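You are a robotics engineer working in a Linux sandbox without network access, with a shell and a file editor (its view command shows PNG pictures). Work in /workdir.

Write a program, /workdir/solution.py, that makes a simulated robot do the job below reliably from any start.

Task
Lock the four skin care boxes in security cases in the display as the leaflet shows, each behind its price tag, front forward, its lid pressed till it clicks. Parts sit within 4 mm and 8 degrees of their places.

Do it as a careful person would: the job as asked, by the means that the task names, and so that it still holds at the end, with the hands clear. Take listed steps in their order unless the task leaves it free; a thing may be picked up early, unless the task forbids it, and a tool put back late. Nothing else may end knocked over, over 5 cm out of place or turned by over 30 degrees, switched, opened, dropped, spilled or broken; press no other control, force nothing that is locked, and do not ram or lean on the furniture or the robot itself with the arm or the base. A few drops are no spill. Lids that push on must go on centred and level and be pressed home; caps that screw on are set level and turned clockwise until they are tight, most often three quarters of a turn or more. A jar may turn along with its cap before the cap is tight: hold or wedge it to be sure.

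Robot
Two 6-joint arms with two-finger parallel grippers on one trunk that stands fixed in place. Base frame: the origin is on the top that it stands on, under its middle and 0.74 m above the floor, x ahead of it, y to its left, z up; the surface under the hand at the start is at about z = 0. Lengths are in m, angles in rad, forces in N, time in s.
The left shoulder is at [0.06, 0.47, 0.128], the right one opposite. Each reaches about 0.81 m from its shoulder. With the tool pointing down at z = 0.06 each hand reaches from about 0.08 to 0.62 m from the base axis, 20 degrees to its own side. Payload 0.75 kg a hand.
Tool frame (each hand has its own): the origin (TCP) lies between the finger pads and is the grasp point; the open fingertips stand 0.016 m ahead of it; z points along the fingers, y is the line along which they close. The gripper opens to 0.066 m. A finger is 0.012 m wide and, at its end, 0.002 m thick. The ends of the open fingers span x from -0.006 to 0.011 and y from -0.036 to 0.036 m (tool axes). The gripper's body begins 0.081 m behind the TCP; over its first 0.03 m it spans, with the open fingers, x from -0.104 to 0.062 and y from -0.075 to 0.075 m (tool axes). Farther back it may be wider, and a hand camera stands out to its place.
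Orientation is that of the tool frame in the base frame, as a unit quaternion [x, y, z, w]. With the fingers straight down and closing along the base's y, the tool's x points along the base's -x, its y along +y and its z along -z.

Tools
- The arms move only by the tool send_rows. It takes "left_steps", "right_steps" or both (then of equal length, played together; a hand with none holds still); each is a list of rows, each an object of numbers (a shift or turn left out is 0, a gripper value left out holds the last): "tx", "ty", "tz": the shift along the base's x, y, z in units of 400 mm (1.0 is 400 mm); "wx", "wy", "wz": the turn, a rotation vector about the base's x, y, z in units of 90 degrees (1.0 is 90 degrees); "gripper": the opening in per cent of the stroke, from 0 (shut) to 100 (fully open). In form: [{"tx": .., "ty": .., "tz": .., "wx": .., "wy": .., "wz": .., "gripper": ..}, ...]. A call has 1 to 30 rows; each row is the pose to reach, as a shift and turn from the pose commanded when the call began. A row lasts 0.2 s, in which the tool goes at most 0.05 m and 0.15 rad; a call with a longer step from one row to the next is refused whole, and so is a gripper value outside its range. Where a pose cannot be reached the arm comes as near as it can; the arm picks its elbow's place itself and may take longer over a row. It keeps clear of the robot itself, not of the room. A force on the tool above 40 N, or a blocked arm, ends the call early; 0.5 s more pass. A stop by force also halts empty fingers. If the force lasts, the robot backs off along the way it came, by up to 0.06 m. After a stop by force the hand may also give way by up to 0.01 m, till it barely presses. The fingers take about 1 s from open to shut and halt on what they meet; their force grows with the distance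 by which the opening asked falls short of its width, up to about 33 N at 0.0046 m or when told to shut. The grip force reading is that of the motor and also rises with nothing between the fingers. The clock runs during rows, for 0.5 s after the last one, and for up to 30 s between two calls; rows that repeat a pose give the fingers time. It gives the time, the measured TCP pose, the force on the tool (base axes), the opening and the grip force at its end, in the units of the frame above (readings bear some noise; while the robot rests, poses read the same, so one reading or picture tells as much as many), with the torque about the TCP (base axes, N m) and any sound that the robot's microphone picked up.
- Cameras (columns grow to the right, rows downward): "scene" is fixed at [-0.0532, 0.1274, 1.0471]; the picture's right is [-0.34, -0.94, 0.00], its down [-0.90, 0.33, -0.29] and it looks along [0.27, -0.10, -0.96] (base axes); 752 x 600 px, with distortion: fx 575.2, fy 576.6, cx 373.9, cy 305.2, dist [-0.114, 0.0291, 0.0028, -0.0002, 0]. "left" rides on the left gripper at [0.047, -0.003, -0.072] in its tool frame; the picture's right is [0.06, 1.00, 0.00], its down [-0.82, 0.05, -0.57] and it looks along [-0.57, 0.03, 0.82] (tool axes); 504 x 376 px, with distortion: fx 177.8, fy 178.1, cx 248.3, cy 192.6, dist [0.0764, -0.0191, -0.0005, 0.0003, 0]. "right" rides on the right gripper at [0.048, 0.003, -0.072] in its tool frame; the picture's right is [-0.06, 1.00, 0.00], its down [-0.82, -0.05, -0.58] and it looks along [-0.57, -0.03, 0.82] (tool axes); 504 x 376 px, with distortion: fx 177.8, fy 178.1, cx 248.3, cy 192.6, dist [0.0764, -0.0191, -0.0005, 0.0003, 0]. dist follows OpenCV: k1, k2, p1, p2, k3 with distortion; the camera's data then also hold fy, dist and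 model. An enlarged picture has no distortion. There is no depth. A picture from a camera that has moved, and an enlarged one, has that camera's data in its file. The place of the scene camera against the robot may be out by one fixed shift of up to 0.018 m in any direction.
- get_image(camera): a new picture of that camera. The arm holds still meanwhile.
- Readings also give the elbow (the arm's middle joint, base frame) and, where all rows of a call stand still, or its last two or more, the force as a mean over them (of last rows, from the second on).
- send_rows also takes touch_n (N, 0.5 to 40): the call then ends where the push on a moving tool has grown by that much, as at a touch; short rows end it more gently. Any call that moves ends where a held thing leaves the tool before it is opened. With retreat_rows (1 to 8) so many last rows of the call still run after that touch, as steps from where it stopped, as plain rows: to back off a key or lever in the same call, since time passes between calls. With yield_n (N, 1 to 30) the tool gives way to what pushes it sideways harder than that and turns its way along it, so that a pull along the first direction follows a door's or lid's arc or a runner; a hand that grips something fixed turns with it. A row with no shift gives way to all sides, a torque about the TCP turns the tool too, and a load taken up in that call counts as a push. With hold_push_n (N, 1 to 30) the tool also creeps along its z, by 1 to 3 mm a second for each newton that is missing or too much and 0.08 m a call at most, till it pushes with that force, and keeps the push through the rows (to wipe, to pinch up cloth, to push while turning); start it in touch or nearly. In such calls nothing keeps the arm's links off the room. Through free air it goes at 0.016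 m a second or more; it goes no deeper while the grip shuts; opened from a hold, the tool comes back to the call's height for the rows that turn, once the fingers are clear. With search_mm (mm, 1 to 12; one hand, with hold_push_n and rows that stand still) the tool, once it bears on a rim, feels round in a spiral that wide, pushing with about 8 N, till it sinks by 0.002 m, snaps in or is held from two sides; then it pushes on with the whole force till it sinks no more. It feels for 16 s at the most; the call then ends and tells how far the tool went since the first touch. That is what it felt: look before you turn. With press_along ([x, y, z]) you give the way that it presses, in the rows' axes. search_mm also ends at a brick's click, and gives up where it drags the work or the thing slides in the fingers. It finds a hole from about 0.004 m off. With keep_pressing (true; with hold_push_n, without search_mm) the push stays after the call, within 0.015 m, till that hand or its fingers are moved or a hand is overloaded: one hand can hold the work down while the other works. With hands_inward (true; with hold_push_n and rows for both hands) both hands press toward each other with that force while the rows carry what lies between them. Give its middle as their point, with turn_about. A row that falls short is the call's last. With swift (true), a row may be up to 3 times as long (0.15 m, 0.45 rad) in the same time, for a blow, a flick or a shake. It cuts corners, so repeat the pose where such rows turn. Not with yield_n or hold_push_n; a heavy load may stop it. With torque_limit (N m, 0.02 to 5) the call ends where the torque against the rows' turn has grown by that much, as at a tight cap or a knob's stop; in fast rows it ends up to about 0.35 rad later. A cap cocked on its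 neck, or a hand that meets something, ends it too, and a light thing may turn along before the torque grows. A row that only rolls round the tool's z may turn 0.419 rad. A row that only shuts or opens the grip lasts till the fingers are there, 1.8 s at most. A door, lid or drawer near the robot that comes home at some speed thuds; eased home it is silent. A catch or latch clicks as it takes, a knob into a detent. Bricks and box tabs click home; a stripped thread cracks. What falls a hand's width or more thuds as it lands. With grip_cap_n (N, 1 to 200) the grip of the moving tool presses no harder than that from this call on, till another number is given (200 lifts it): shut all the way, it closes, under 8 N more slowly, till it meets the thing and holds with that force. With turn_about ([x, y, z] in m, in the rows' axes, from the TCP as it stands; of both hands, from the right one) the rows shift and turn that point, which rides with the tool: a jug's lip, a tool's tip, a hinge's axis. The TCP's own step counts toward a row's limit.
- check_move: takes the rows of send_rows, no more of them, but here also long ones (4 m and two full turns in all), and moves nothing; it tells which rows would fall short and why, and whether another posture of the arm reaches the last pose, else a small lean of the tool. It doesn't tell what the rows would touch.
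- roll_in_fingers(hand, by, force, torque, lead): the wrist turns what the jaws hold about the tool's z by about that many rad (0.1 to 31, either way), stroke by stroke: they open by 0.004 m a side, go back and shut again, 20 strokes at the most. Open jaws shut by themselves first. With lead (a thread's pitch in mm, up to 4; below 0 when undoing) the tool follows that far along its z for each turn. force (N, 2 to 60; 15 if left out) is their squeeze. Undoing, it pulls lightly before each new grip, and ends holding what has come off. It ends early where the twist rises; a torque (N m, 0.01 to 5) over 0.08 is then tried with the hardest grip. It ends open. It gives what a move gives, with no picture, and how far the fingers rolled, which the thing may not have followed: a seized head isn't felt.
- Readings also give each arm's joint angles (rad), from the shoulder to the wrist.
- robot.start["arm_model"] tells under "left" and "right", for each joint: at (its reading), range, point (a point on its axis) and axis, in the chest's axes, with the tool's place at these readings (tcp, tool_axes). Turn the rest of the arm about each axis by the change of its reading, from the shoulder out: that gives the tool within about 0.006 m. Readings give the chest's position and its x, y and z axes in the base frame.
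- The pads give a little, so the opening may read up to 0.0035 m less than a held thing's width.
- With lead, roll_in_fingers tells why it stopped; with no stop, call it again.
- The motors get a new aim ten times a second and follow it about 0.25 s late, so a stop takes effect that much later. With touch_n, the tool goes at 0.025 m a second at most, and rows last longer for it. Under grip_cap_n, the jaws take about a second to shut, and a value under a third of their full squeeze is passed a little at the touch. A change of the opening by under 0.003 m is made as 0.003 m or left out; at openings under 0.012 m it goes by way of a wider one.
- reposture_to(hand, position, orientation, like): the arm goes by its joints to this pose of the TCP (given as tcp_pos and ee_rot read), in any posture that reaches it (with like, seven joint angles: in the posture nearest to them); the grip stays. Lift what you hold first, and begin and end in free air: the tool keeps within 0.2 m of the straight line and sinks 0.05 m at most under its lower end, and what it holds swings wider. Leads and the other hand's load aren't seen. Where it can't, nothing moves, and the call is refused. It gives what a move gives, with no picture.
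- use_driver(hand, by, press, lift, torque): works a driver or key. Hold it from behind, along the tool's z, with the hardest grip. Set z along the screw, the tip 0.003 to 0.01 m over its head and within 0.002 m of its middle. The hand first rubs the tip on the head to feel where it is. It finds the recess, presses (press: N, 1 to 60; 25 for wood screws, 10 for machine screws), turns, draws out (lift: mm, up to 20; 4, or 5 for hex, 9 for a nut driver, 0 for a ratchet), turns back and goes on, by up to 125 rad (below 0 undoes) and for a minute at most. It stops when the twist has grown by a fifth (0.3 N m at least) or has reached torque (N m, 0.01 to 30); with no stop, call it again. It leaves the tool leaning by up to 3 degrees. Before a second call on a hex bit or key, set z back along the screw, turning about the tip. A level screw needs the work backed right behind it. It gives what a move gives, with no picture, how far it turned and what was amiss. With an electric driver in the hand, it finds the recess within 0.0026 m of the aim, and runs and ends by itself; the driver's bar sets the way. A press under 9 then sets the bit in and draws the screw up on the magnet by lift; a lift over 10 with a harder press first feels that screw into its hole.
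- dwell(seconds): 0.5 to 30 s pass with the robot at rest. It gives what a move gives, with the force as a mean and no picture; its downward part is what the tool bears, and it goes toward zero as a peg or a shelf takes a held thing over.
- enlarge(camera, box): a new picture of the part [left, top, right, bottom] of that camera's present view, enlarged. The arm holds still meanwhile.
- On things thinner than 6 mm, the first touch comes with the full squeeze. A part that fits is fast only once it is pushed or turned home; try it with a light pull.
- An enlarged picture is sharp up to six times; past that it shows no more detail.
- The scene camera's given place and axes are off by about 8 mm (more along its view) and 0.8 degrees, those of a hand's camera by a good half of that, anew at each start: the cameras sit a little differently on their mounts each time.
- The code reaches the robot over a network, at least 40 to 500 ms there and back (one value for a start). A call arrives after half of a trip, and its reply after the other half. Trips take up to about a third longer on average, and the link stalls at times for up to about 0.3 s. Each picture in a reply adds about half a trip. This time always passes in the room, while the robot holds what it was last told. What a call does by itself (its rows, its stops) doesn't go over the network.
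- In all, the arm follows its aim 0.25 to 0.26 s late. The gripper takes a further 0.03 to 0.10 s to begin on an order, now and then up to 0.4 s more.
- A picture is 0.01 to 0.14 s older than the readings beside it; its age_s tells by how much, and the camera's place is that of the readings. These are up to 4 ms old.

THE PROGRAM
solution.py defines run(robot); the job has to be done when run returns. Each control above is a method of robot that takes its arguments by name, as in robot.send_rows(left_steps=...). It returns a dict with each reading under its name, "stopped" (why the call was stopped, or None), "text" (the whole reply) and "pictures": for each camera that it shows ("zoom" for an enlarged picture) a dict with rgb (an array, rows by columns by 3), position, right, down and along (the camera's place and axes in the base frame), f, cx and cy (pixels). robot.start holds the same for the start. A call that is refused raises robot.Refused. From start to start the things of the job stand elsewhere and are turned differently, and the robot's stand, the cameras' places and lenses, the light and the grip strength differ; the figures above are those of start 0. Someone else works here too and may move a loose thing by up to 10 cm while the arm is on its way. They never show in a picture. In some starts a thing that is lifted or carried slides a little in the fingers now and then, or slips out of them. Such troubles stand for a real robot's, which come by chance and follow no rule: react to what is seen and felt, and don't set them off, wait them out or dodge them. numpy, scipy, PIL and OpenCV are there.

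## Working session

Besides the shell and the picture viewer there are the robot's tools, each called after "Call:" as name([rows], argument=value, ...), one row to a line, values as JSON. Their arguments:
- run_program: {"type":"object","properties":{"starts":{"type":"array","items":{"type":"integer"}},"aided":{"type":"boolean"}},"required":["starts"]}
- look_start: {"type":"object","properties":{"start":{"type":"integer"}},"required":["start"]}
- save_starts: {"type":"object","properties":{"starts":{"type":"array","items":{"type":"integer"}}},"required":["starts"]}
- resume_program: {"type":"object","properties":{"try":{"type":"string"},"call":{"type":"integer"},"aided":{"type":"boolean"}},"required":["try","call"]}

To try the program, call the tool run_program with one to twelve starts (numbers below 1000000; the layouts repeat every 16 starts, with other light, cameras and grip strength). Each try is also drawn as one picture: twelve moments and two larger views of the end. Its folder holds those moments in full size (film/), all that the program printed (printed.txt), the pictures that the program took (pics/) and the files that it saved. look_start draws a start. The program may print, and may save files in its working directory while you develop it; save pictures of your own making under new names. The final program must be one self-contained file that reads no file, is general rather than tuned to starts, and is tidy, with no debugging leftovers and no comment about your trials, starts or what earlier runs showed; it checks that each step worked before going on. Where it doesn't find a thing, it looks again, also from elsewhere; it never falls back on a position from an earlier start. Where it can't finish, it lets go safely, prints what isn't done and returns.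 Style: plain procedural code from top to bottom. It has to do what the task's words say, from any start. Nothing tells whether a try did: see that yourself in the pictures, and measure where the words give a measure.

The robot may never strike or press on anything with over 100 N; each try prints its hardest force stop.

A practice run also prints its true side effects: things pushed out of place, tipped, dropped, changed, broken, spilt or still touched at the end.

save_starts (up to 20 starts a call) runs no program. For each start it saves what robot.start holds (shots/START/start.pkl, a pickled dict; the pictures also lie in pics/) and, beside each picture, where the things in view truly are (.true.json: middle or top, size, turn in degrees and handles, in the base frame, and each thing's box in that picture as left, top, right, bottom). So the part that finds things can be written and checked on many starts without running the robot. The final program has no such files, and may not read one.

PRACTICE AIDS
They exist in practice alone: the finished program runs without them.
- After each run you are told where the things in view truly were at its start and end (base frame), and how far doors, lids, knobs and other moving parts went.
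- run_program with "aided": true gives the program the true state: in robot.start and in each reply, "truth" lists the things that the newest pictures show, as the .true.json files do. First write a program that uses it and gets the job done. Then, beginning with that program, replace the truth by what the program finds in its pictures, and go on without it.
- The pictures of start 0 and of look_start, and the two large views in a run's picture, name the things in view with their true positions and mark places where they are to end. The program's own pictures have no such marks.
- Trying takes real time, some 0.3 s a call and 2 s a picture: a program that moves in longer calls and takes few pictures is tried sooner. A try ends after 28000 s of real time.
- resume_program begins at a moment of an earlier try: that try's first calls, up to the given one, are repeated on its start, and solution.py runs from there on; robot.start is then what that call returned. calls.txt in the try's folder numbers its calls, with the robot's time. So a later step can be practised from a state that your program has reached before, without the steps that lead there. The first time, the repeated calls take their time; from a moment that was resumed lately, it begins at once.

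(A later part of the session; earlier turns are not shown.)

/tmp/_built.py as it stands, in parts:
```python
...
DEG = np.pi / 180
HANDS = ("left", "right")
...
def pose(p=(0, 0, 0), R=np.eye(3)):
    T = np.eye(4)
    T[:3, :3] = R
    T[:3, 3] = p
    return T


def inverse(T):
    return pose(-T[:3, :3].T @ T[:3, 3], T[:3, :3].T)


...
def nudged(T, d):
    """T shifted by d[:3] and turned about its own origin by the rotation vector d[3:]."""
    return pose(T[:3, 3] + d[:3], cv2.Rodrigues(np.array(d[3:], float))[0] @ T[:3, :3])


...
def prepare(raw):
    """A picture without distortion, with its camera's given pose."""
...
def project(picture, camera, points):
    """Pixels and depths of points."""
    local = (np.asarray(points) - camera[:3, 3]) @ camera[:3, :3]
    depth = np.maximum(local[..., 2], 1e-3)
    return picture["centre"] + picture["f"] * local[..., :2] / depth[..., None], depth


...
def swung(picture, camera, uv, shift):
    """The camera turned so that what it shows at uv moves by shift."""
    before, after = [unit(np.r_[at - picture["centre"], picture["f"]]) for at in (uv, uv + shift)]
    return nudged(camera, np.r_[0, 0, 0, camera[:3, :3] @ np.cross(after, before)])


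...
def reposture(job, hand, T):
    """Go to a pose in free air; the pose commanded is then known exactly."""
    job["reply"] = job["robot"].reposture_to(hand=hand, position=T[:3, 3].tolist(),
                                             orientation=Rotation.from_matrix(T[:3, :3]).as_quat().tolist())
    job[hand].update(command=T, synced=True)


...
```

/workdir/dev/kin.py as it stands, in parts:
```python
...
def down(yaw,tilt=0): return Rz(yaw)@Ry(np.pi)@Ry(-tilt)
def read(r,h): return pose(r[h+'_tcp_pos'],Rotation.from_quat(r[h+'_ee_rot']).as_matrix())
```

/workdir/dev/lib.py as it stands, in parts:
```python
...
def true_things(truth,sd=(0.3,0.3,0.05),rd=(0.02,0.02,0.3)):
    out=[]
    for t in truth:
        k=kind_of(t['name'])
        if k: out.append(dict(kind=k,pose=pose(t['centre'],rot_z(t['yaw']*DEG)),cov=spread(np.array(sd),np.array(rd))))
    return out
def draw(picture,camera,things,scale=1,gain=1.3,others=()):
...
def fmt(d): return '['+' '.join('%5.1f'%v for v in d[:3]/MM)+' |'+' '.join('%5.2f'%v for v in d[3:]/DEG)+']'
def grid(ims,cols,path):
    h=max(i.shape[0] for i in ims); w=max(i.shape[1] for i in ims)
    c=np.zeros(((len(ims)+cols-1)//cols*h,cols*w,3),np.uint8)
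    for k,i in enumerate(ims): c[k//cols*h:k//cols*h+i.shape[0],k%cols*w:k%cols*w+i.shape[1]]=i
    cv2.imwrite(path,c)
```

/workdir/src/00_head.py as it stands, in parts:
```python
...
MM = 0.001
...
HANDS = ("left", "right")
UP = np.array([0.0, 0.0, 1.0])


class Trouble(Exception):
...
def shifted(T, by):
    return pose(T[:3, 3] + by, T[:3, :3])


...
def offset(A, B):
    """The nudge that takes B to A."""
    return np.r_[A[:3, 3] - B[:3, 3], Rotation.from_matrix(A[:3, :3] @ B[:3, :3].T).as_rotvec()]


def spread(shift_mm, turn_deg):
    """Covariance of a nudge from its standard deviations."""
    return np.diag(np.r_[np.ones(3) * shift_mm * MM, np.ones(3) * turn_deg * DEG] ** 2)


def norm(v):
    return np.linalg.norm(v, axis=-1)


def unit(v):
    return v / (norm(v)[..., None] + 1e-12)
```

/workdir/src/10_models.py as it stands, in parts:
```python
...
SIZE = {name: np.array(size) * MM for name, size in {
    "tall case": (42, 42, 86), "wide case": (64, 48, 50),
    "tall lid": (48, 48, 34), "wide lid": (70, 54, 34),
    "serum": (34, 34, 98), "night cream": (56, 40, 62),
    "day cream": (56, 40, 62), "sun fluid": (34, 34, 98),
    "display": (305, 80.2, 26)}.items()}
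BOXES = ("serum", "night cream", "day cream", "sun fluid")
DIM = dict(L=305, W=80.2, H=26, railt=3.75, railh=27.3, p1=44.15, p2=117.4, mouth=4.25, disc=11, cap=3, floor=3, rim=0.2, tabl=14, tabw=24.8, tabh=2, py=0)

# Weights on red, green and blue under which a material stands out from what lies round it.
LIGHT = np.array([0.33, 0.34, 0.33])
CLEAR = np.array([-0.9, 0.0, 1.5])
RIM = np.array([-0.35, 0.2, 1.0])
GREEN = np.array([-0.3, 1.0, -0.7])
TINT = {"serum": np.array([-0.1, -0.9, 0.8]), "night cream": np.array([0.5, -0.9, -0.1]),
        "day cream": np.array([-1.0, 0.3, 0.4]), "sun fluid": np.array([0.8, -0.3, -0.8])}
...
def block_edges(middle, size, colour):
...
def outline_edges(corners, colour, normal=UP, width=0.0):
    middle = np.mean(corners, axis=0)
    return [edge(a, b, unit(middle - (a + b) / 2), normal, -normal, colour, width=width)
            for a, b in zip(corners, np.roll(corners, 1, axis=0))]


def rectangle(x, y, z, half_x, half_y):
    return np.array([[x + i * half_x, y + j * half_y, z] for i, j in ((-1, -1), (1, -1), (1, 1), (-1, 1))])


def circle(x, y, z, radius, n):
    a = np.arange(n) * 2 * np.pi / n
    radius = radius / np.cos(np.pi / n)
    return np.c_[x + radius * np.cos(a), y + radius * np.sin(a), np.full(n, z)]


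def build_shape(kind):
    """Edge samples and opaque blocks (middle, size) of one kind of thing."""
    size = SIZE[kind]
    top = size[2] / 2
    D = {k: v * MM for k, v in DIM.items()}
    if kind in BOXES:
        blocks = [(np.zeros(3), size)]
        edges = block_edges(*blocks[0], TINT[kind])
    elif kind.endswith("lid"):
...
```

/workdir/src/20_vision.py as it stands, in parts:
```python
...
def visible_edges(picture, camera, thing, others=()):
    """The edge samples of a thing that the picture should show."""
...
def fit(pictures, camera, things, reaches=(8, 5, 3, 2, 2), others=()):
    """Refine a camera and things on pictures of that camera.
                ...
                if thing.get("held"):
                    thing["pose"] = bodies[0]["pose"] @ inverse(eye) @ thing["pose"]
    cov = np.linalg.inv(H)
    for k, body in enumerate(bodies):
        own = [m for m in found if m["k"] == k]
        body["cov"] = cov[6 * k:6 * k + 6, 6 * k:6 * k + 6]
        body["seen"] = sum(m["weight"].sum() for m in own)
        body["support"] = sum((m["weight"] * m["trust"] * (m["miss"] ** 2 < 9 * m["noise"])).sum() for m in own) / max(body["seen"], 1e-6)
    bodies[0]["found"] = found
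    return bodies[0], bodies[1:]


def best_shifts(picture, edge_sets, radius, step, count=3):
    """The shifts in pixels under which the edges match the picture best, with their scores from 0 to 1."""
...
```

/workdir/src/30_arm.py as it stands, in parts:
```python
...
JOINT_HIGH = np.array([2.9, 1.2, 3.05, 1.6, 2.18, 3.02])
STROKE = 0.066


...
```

View /workdir/view/f2.png

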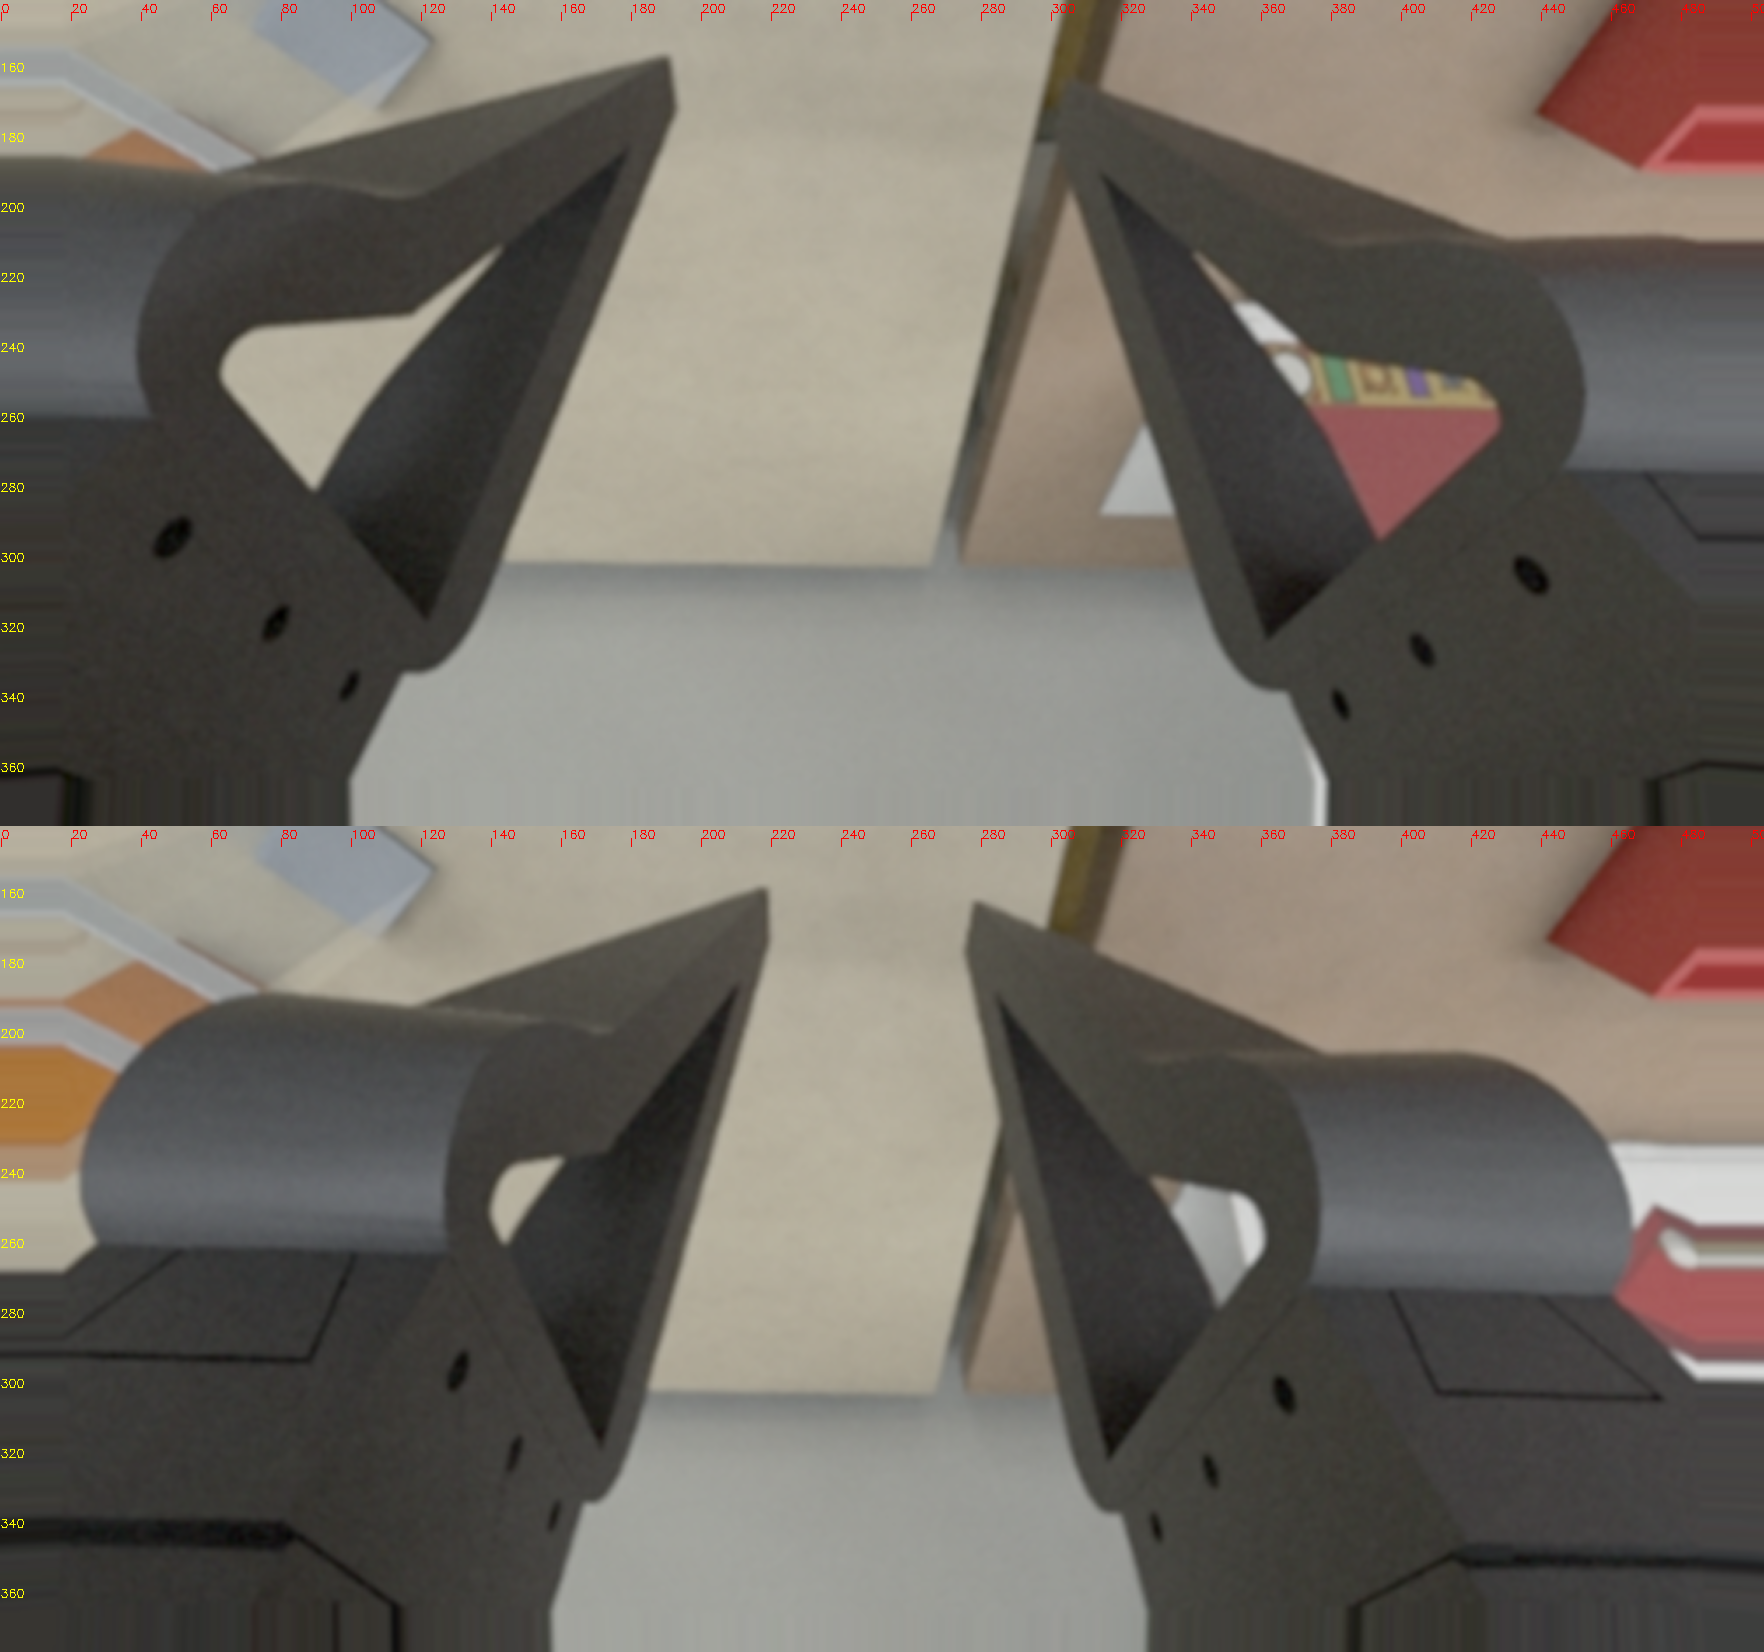

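```bash
cd /workdir; cat > dev/f3.py <<'E'
import sys; sys.path.insert(0,'/workdir/dev')
from lib import *
from scipy.optimize import least_squares
pics,log=pickle.load(open(f'runs/006_start1/log.pkl','rb'))
def px(x,y): return np.array([x/3.5-0.5,y/3.5-0.5+140])
# name: (side,width,px)
obs={'A':[(-1,66,668,56),(-1,34,767,61),(1,34,975,76)],
'B':[(-1,66,677,108),(-1,34,769,114),(1,34,966,127)],
'T':[(-1,66,628,150),(1,66,1102,172),(-1,34,738,158),(1,34,997,166)],
'U':[(-1,66,428,620),(1,66,1268,638),(-1,34,601,619),(1,34,1110,634)],
's1':[(-1,66,172,537),(1,66,1531,575),(-1,34,458,544),(1,34,1284,569)],
's2':[(-1,66,276,622),(1,66,1422,650),(-1,34,514,627),(1,34,1210,645)],
's3':[(-1,66,350,686),(1,66,1340,704),(-1,34,554,690),(1,34,1156,701)],
'C':[(-1,66,490,590),(1,66,1210,615),(-1,34,640,596),(1,34,1072,610)],
'D':[(-1,66,220,172),(1,66,1505,238),(-1,34,412,179),(1,34,1328,227)],
'E':[(-1,66,310,182),(1,66,1440,238),(-1,34,550,197),(1,34,1225,226)],
'K':[(-1,66,402,672),(1,66,1288,692),(-1,34,583,676),(1,34,1122,687)],
}
h,r,p=pics[0]; P=prepare(p)
T=pose(r[h+'_tcp_pos'],Rotation.from_quat(r[h+'_ee_rot']).as_matrix())
M=inverse(T)@P['given']; print(M)
names=list(obs)
def res(x):
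    C=nudged(M,np.r_[0,x[0],0,x[1],0,x[2]]); out=[]
    for i,n in enumerate(names):
        X=x[3+3*i:6+3*i]
        for s,w,u,v in obs[n]:
            out.append((project(P,C,[X[0],s*(X[1]+w/2000),X[2]])[0]-px(u,v))*(0.2 if n in 'CDE' else 1))
    return np.concatenate(out)
x0=np.r_[0,0,0,np.tile([0,0,-0.01],len(names))]
s=least_squares(res,x0); print(s.x[0]*1000,s.x[1:3]/DEG,np.abs(s.fun).max())
for i,n in enumerate(names): print(n,s.x[3+3*i:6+3*i]*1000)
for st in range(16):
    S=pickle.load(open(f'shots/{st}/start.pkl','rb'))
    for h in HANDS:
        T=pose(S[h+'_tcp_pos'],Rotation.from_quat(S[h+'_ee_rot']).as_matrix()); P=prepare(S['pictures'][h])
        M=inverse(T)@P['given']; print(st,h,M[:3,3]*1000,Rotation.from_matrix(M[:3,:3]).as_rotvec()/DEG,P['f'],P['centre'],end=' | ')
    print()
E
python dev/f3.py
```

```text
[[ 0.061 -0.816 -0.575  0.047]
 [ 0.998  0.05   0.036 -0.002]
 [-0.    -0.576  0.817 -0.072]
 [ 0.     0.     0.     1.   ]]
-1.3669866611113928 [-0.102 -0.078] 0.8808539427877804
A [ 4.105  0.143 22.952]
B [-6.58   0.433 24.821]
T [-3.582  2.474  6.64 ]
U [-22.128   7.454 -47.17 ]
s1 [  7.337   7.92  -53.856]
s2 [ -4.547   7.783 -53.883]
s3 [-16.779   7.828 -53.871]
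C [-29.276   6.469 -42.273]
D [ 14.951  22.474 -28.718]
E [ 20.812   6.437 -37.255]
K [-23.279   7.837 -51.067]
0 left [ 45.925  -2.076 -71.858] [-28.06  -26.26   83.747] 177.8 [248.3 192.6] | 0 right [ 47.071   1.763 -72.246] [-26.799 -28.426  90.239] 177.8 [248.3 192.6] | 
1 left [ 47.119  -1.625 -71.648] [-28.076 -26.446  83.654] 177.8 [248.3 192.6] | 1 right [ 46.921   2.293 -72.334] [-26.919 -28.5    90.249] 177.8 [248.3 192.6] | 
2 left [ 48.333  -1.823 -72.028] [-28.108 -26.358  83.659] 177.8 [248.3 192.6] | 2 right [ 46.526   3.315 -72.051] [-26.874 -28.647  90.233] 177.8 [248.3 192.6] | 
3 left [ 46.275  -1.668 -71.743] [-28.069 -26.434  83.614] 177.8 [248.3 192.6] | 3 right [ 47.078   1.721 -72.551] [-26.971 -28.504  90.27 ] 177.8 [248.3 192.6] | 
4 left [ 47.33   -1.427 -71.531] [-28.162 -26.25   83.767] 177.8 [248.3 192.6] | 4 right [ 46.38    2.32  -72.352] [-26.843 -28.36   90.246] 177.8 [248.3 192.6] | 
5 left [ 49.231  -2.769 -71.724] [-28.089 -26.355  83.67 ] 177.8 [248.3 192.6] | 5 right [ 46.873   3.967 -72.47 ] [-26.812 -28.455  90.252] 177.8 [248.3 192.6] | 
6 left [ 46.075  -3.525 -71.664] [-28.125 -26.421  83.742] 177.8 [248.3 192.6] | 6 right [ 48.419   1.629 -72.044] [-26.966 -28.574  90.293] 177.8 [248.3 192.6] | 
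7 left [ 48.986  -2.827 -71.53 ] [-28.081 -26.48   83.611] 177.8 [248.3 192.6] | 7 right [ 47.07    3.527 -72.073] [-26.812 -28.622  90.251] 177.8 [248.3 192.6] | 
8 left [ 46.128  -3.129 -71.252] [-28.044 -26.445  83.636] 177.8 [248.3 192.6] | 8 right [ 48.072   2.373 -72.045] [-26.805 -28.486  90.243] 177.8 [248.3 192.6] | 
9 left [ 47.759  -2.502 -69.649] [-28.134 -26.428  83.52 ] 177.8 [248.3 192.6] | 9 right [ 46.557   4.059 -71.872] [-26.854 -28.576  90.14 ] 177.8 [248.3 192.6] | 
10 left [ 46.683  -4.233 -71.565] [-28.055 -26.44   83.578] 177.8 [248.3 192.6] | 10 right [ 48.669   2.912 -72.538] [-26.876 -28.542  90.11 ] 177.8 [248.3 192.6] | 
11 left [ 46.229  -1.215 -71.936] [-28.144 -26.538  83.448] 177.8 [248.3 192.6] | 11 right [ 46.677   1.612 -72.444] [-26.974 -28.581  90.174] 177.8 [248.3 192.6] | 
12 left [ 48.971  -2.521 -71.833] [-28.142 -26.342  83.659] 177.8 [248.3 192.6] | 12 right [ 46.924   3.873 -71.962] [-26.834 -28.423  90.29 ] 177.8 [248.3 192.6] | 
13 left [ 48.475  -2.481 -71.743] [-28.122 -26.417  83.643] 177.8 [248.3 192.6] | 13 right [ 46.879   3.577 -72.167] [-26.786 -28.519  90.186] 177.8 [248.3 192.6] | 
14 left [ 48.525  -2.822 -71.735] [-28.1   -26.334  83.656] 177.8 [248.3 192.6] | 14 right [ 47.171   3.749 -72.132] [-26.857 -28.522  90.184] 177.8 [248.3 192.6] | 
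15 left [ 45.932  -2.28  -71.852] [-28.049 -26.427  83.709] 177.8 [248.3 192.6] | 15 right [ 47.631   1.516 -72.23 ] [-26.918 -28.609  90.233] 177.8 [248.3 192.6] | 
```

```bash
cd /workdir; python - <<'E'
import re
s=open('src/10_models.py').read()
head=s[:s.index('def build_shape')]
head=re.sub(r'DIM = .*\n','',head)
head=head.replace('''BOXES = ("serum", "night cream", "day cream", "sun fluid")
''','''BOXES = ("serum", "night cream", "day cream", "sun fluid")
CASE_FLOOR, LID_KNOB, POCKET_FLOOR = 3 * MM, 3 * MM, 8 * MM
# The display's pockets from the robot's left to its right: place along the display, size, box.
POCKETS = ((-117.4 * MM, "tall", "serum"), (-44.15 * MM, "wide", "night cream"),
           (44.15 * MM, "wide", "day cream"), (117.4 * MM, "tall", "sun fluid"))
# A finger's outline as its hand's camera sees it, in tool axes, with y counted from its pad.
FINGER = np.array([(-29.3, 6.5, -42.3), (-6.6, 0.4, 24.8), (4.1, 0.1, 23.0), (15.0, 22.5, -28.7)]) * MM
''')
body='''def finger_outline(side, opening):
    return (FINGER + [0, opening / 2, 0]) * [1, side, 1]


def shape_from(edges, blocks):
    """A shape: samples every few millimetres along its edges, and its opaque blocks (middle, size)."""
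    edges = np.array(edges)
    count = np.maximum(1, (norm(edges[:, 3:6] - edges[:, :3]) - 2 * MM) // (4 * MM)).astype(int)
    number = np.repeat(np.arange(len(edges)), count)
    e = edges[number]
    share = np.concatenate([(np.arange(n) + 1.0) / (n + 1) for n in count])[:, None]
    return dict(point=e[:, :3] + share * (e[:, 3:6] - e[:, :3]), along=unit(e[:, 3:6] - e[:, :3]),
                inward=e[:, 6:9], normal=e[:, 9:12], other=e[:, 12:15], outline=e[:, 15:18],
                crease=e[:, 18:21], width=e[:, 21], number=number, blocks=blocks)


def build_shape(kind):
    size = SIZE[kind]
    top = size[2] / 2
    if kind in BOXES:
        blocks = [(np.zeros(3), size)]
        edges = block_edges(*blocks[0], TINT[kind])
    elif kind.endswith("lid"):
        blocks = [(-UP * LID_KNOB / 2, size - UP * LID_KNOB)]
        edges = block_edges(*blocks[0], -LIGHT) + outline_edges(circle(0, 0, top, 11 * MM, 20), LIGHT)
    elif kind.endswith("case"):
        blocks = [(UP * (CASE_FLOOR / 2 - top), np.r_[size[:2], CASE_FLOOR])]
        edges = block_edges(*blocks[0], CLEAR)
        edges += outline_edges(rectangle(0, 0, top, *(size[:2] / 2 - 0.2 * MM)), RIM, width=1.3 * MM)
    else:
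        rail = np.array([size[0], 3.75 * MM, 27.3 * MM])
        blocks = [(np.zeros(3), size), (np.array([0, -size[1] - rail[1], rail[2] - size[2]]) / 2, rail)]
        edges = block_edges(*blocks[0], -LIGHT) + block_edges(*blocks[1], GREEN)
        for x, form, _ in POCKETS:
            edges += outline_edges(rectangle(x, 0, top, *(SIZE[form + " case"][:2] / 2 + 4.25 * MM)), -LIGHT)
        tab = np.array([14, 49.6, 2]) * MM
        for side in (-1, 1):
            edges += block_edges(np.array([side * (size[0] + tab[0]), 0, tab[2] - size[2]]) / 2, tab, -LIGHT)
    return shape_from(edges, blocks)


SHAPE = {kind: build_shape(kind) for kind in SIZE}
SHAPE["fingers"] = shape_from([e for side in (-1, 1) for e in outline_edges(finger_outline(side, STROKE), -LIGHT, -UP)[1:]], [])
'''
open('src/10_models.py','w').write(head+body)
s=open('src/30_arm.py').read().replace('STROKE = 0.066\n','');open('src/30_arm.py','w').write(s)
s=open('src/00_head.py').read().replace('UP = np.array([0.0, 0.0, 1.0])\n','UP = np.array([0.0, 0.0, 1.0])\nSTROKE = 0.066\n');open('src/00_head.py','w').write(s)
s=open('src/20_vision.py').read().replace('    bodies[0]["found"] = found\n','');open('src/20_vision.py','w').write(s)
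E
cat > dev/f4.py <<'E'
import sys; sys.path.insert(0,'/workdir/dev')
from lib import *
ims=[];D=[]
for st in range(16):
    S=pickle.load(open(f'shots/{st}/start.pkl','rb'))
    for h in HANDS:
        T=pose(S[h+'_tcp_pos'],Rotation.from_quat(S[h+'_ee_rot']).as_matrix()); P=prepare(S['pictures'][h])
        M=inverse(T)@P['given']; M[:3,3]=np.array([47.2,-2.5 if h=='left' else 2.7,-72])*MM
        best=None
        for dz in (-12,-6,0,6):
            f=dict(kind='fingers',pose=pose(M[:3,2]*dz*MM),cov=spread(8,0.5))
            e=visible_edges(P,M,f)
            sh,sc=best_shifts(P,[e],24,2,1)[0]
            f['pose']=shifted(f['pose'],M[:3,:2]@sh*0.07/P['f'])
            c,(g,)=fit([P],dict(pose=M,cov=spread(0.001,0.001)),[f],(8,5,3,2,2))
            if best is None or g['support']>best['support']: best=g
        g=best; d=offset(g['pose'],np.eye(4)); D.append(d)
        print(st,h,fmt(d),'%.2f'%g['support'],fmt(np.sqrt(np.diag(g['cov']))))
        if st<6: ims.append(draw(P,M,[g],1,2))
print(fmt(np.mean(D,0)),fmt(np.std(D,0)))
grid(ims,4,'view/f1.png')
E
python dev/f4.py
```

```text
0 left [  1.9   3.9  -4.9 |-0.28  0.28  0.05] 1.00 [  0.1   0.1   0.3 | 0.24  0.25  0.21]
0 right [  3.8  -0.3  -9.4 | 0.30  0.47 -0.13] 1.00 [  0.1   0.1   0.2 | 0.24  0.25  0.21]
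1 left [ -0.0   0.4   0.6 | 0.22  0.24  0.38] 1.00 [  0.1   0.1   0.3 | 0.24  0.26  0.22]
1 right [ -3.9   0.0  -7.2 |-0.39  0.14 -0.01] 0.97 [  0.1   0.2   0.3 | 0.25  0.26  0.26]
2 left [  1.7   5.3  -5.7 |-0.31  0.16  0.02] 1.00 [  0.1   0.1   0.3 | 0.24  0.25  0.22]
2 right [  3.3  -1.3 -12.0 |-0.16  0.17 -0.16] 1.00 [  0.1   0.2   0.2 | 0.24  0.24  0.22]
3 left [  7.5  -0.1 -12.4 | 0.44  0.36  0.09] 1.00 [  0.1   0.1   0.2 | 0.23  0.24  0.20]
3 right [ 11.5   3.0 -10.8 |-0.62  0.63 -0.00] 1.00 [  0.1   0.1   0.2 | 0.23  0.25  0.18]
4 left [  3.5   4.8  -9.7 | 0.00  0.23  0.59] 0.98 [  0.1   0.2   0.2 | 0.24  0.25  0.22]
4 right [  3.7   0.2  -5.8 |-0.04  0.27 -0.31] 0.97 [  0.1   0.2   0.3 | 0.24  0.25  0.21]
5 left [  0.9   1.0  -6.1 |-0.21  0.48  0.15] 0.97 [  0.1   0.2   0.3 | 0.25  0.26  0.23]
5 right [  6.6  -1.7  -4.1 | 0.14  0.67  0.10] 0.98 [  0.1   0.1   0.3 | 0.24  0.27  0.20]
6 left [  0.3   1.4  -1.3 | 0.05  0.15  0.29] 1.00 [  0.1   0.1   0.3 | 0.24  0.26  0.22]
6 right [  5.5   3.0  -8.4 |-0.48  0.41 -0.05] 0.97 [  0.1   0.1   0.2 | 0.24  0.25  0.20]
7 left [  8.6  -0.2 -16.5 | 0.30  0.43  0.43] 1.00 [  0.1   0.2   0.2 | 0.24  0.25  0.20]
7 right [  9.0  -0.9 -17.2 | 0.50  0.26 -0.45] 0.97 [  0.1   0.1   0.2 | 0.22  0.24  0.19]
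8 left [  4.3   3.3  -7.0 |-0.12  0.30 -0.02] 1.00 [  0.1   0.1   0.2 | 0.23  0.24  0.20]
8 right [  8.3  -0.1  -7.1 | 0.19  0.12 -0.04] 1.00 [  0.1   0.1   0.2 | 0.22  0.23  0.18]
9 left [ -4.1   3.2  -0.4 | 0.40 -0.13  0.05] 0.98 [  0.1   0.2   0.3 | 0.25  0.27  0.24]
9 right [  3.8  -3.8  -7.1 |-0.04  0.29 -0.01] 1.00 [  0.1   0.1   0.3 | 0.24  0.24  0.21]
10 left [  6.6  -0.7  -7.3 | 0.28 -0.08 -0.18] 0.97 [  0.1   0.1   0.2 | 0.23  0.25  0.19]
10 right [  4.7   2.0  -8.1 |-0.19  0.26 -0.38] 0.98 [  0.1   0.1   0.2 | 0.23  0.25  0.21]
11 left [ 14.3   0.8 -14.1 | 0.24  0.52 -0.06] 1.00 [  0.1   0.1   0.2 | 0.21  0.23  0.16]
11 right [ 13.7  -4.3 -13.3 |-0.16  0.23  0.08] 1.00 [  0.1   0.1   0.2 | 0.21  0.24  0.16]
12 left [  9.3   2.3 -11.8 |-0.18  0.44  0.08] 1.00 [  0.1   0.1   0.2 | 0.22  0.23  0.18]
12 right [  2.5  -4.3  -8.2 |-0.37  0.13 -0.34] 1.00 [  0.1   0.2   0.3 | 0.25  0.25  0.22]
13 left [  2.4  -4.0  -4.5 | 0.22  0.62  0.03] 1.00 [  0.1   0.2   0.3 | 0.24  0.26  0.22]
13 right [ -7.2   1.3  -7.2 |-0.01  0.50 -0.01] 0.98 [  0.1   0.2   0.3 | 0.27  0.28  0.29]
14 left [  7.0   8.0  -8.4 |-0.26  0.10  0.16] 0.98 [  0.1   0.1   0.3 | 0.23  0.24  0.19]
14 right [  7.7   2.7  -2.7 |-0.02  0.66 -0.44] 0.96 [  0.1   0.1   0.3 | 0.23  0.26  0.20]
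15 left [  7.1  -0.2  -6.5 |-0.16 -0.17  0.22] 1.00 [  0.1   0.1   0.2 | 0.22  0.24  0.18]
15 right [  8.1   2.1  -7.0 |-0.20  0.27  0.32] 0.97 [  0.1   0.1   0.2 | 0.22  0.24  0.18]
[  4.8   0.8  -7.9 |-0.03  0.29  0.01] [  4.7   2.8   4.1 | 0.28  0.21  0.24]
```

View /workdir/view/f1.png

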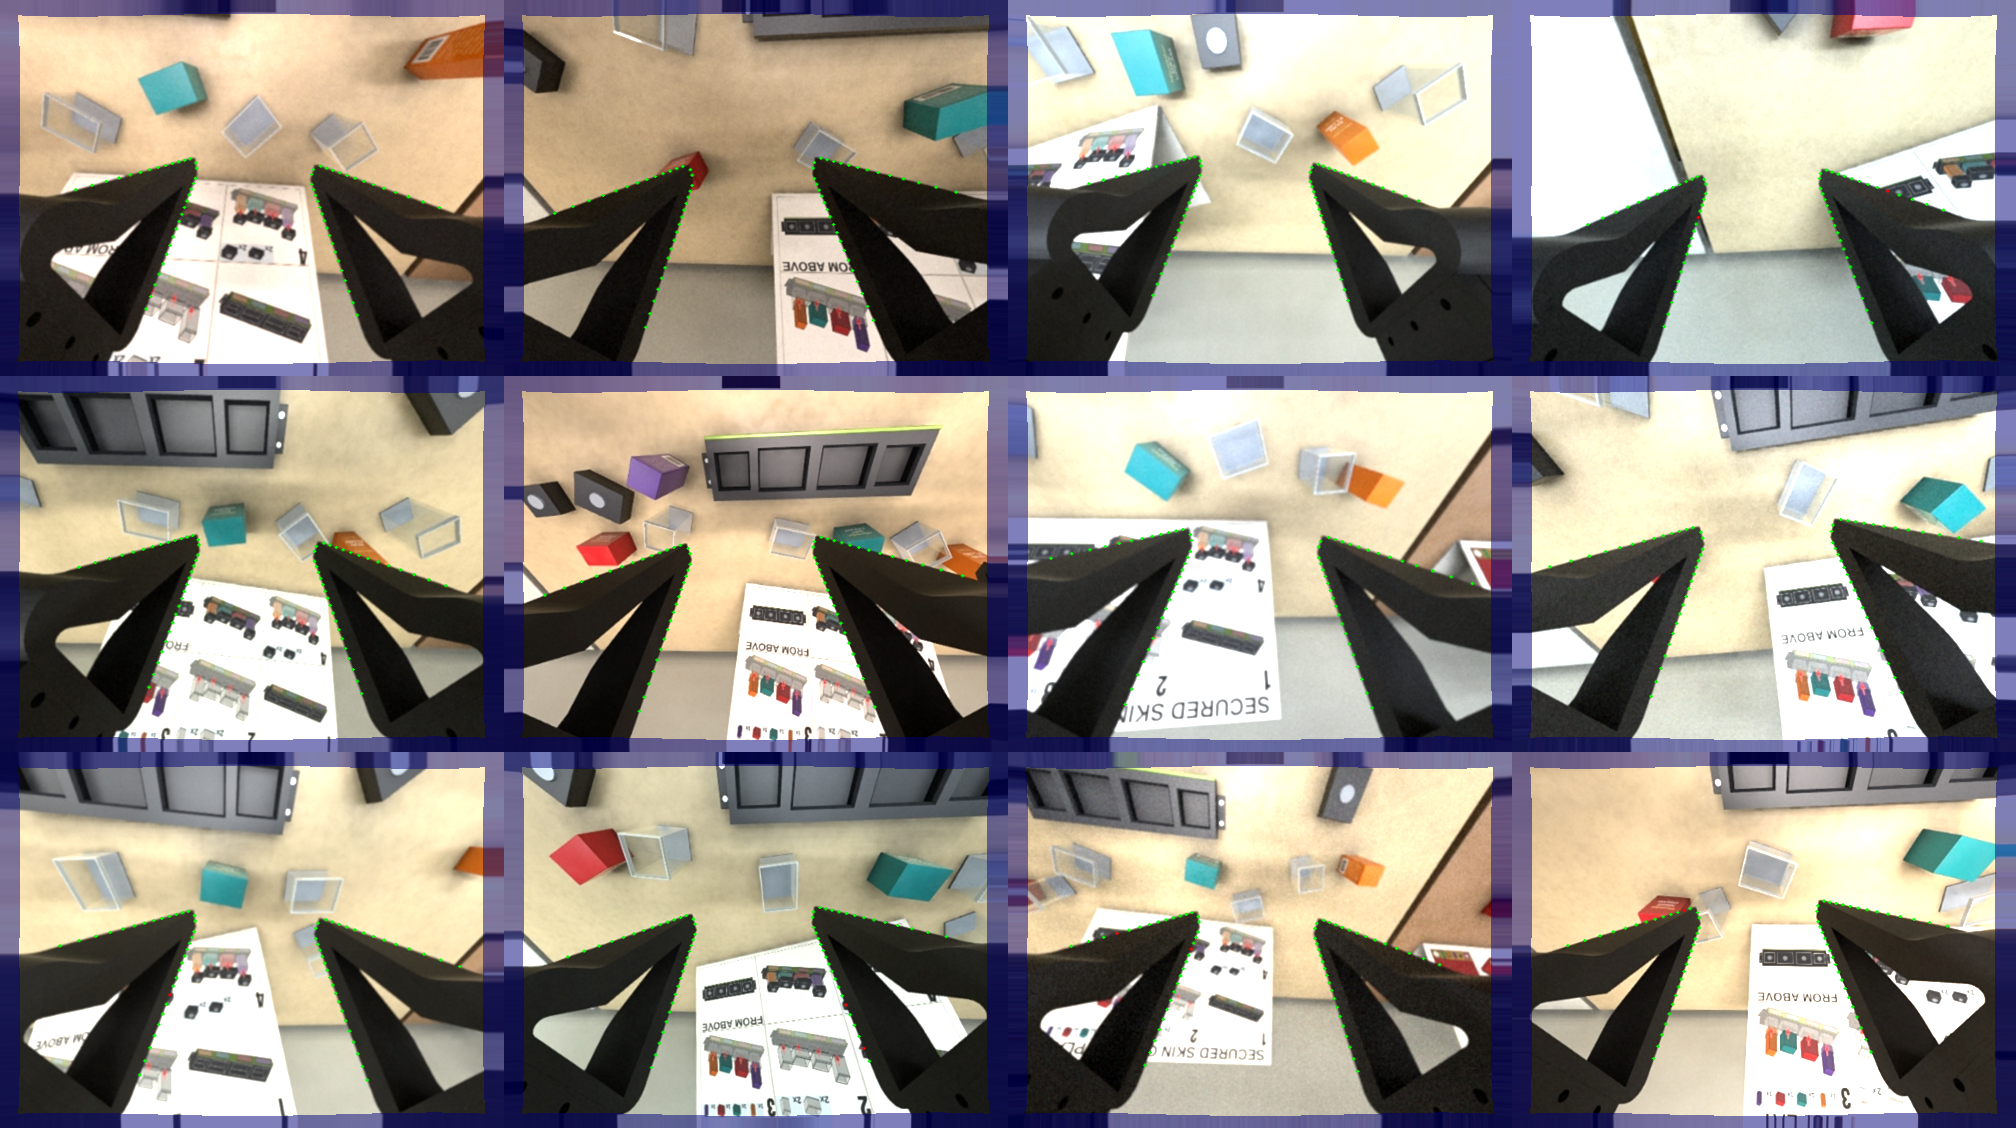

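```bash
cd /workdir; python - <<'E'
import numpy as np
F=np.array([(-29.3, 6.5, -42.3), (-6.6, 0.4, 24.8), (4.1, 0.1, 23.0), (15.0, 22.5, -28.7)])
a=np.radians(0.29); R=np.array([[np.cos(a),0,np.sin(a)],[0,1,0],[-np.sin(a),0,np.cos(a)]])
F=F@R.T+[4.3,0,-7.9]; print(F.round(1))
s=open('src/10_models.py').read()
s=s.replace("[(-29.3, 6.5, -42.3), (-6.6, 0.4, 24.8), (4.1, 0.1, 23.0), (15.0, 22.5, -28.7)]",str([tuple(float(v) for v in r) for r in F.round(1)]))
open('src/10_models.py','w').write(s)
E
cat > solution.py <<'E'
import sys; sys.path.insert(0,'/workdir/dev')
from lib import *
import kin
def run(robot):
    job=dict(robot=robot,reply=robot.start); out=dict(start=robot.start,zooms=[])
    for h in HANDS: job[h]={}
    for h,sg in(('left',1),('right',-1)):
        reposture(job,h,pose([0.14,0.70*sg,0.30],kin.down(1.2*sg)))
    r=robot.get_image(camera='scene'); out['scene']=r['pictures']['scene']; out['truth']=r.get('truth'); out['reply']=job['reply']
    P=prepare(out['scene']); things=true_things(out['truth'])
    cam=P['given']
    es=[visible_edges(P,cam,t,things) for t in things]
    sh,sc=best_shifts(P,es,30,2,1)[0]
    cam=swung(P,cam,np.concatenate([e['uv'] for e in es]).mean(0),sh)
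    c,th=fit([P],dict(pose=cam,prior=P['given'],cov=spread(10,1)),things)
    k=out['scene']['dist']
    for p in [t['pose'][:3,3] for t in things]+[np.array([0.215,y,0.02]) for y in(-0.11,0.01,0.13)]:
        uv=project(P,c['pose'],p)[0]; n=(uv-P['centre'])/P['f']; r2=n@n; uv=P['centre']+P['f']*n*(1+k[0]*r2+k[1]*r2*r2)
        w=np.array([752,600])/(5 if p[2]!=0.02 else 4)/2
        uv=np.clip(uv,w,np.array([752,600])-w)
        out['zooms'].append(robot.enlarge(camera='scene',box=[int(v) for v in np.r_[uv-w,uv+w]])['pictures']['zoom'])
    pickle.dump(out,open('log.pkl','wb'))
E
```

```text
[[-25.2   6.5 -50.1]
 [ -2.2   0.4  16.9]
 [  8.5   0.1  15.1]
 [ 19.2  22.5 -36.7]]
```

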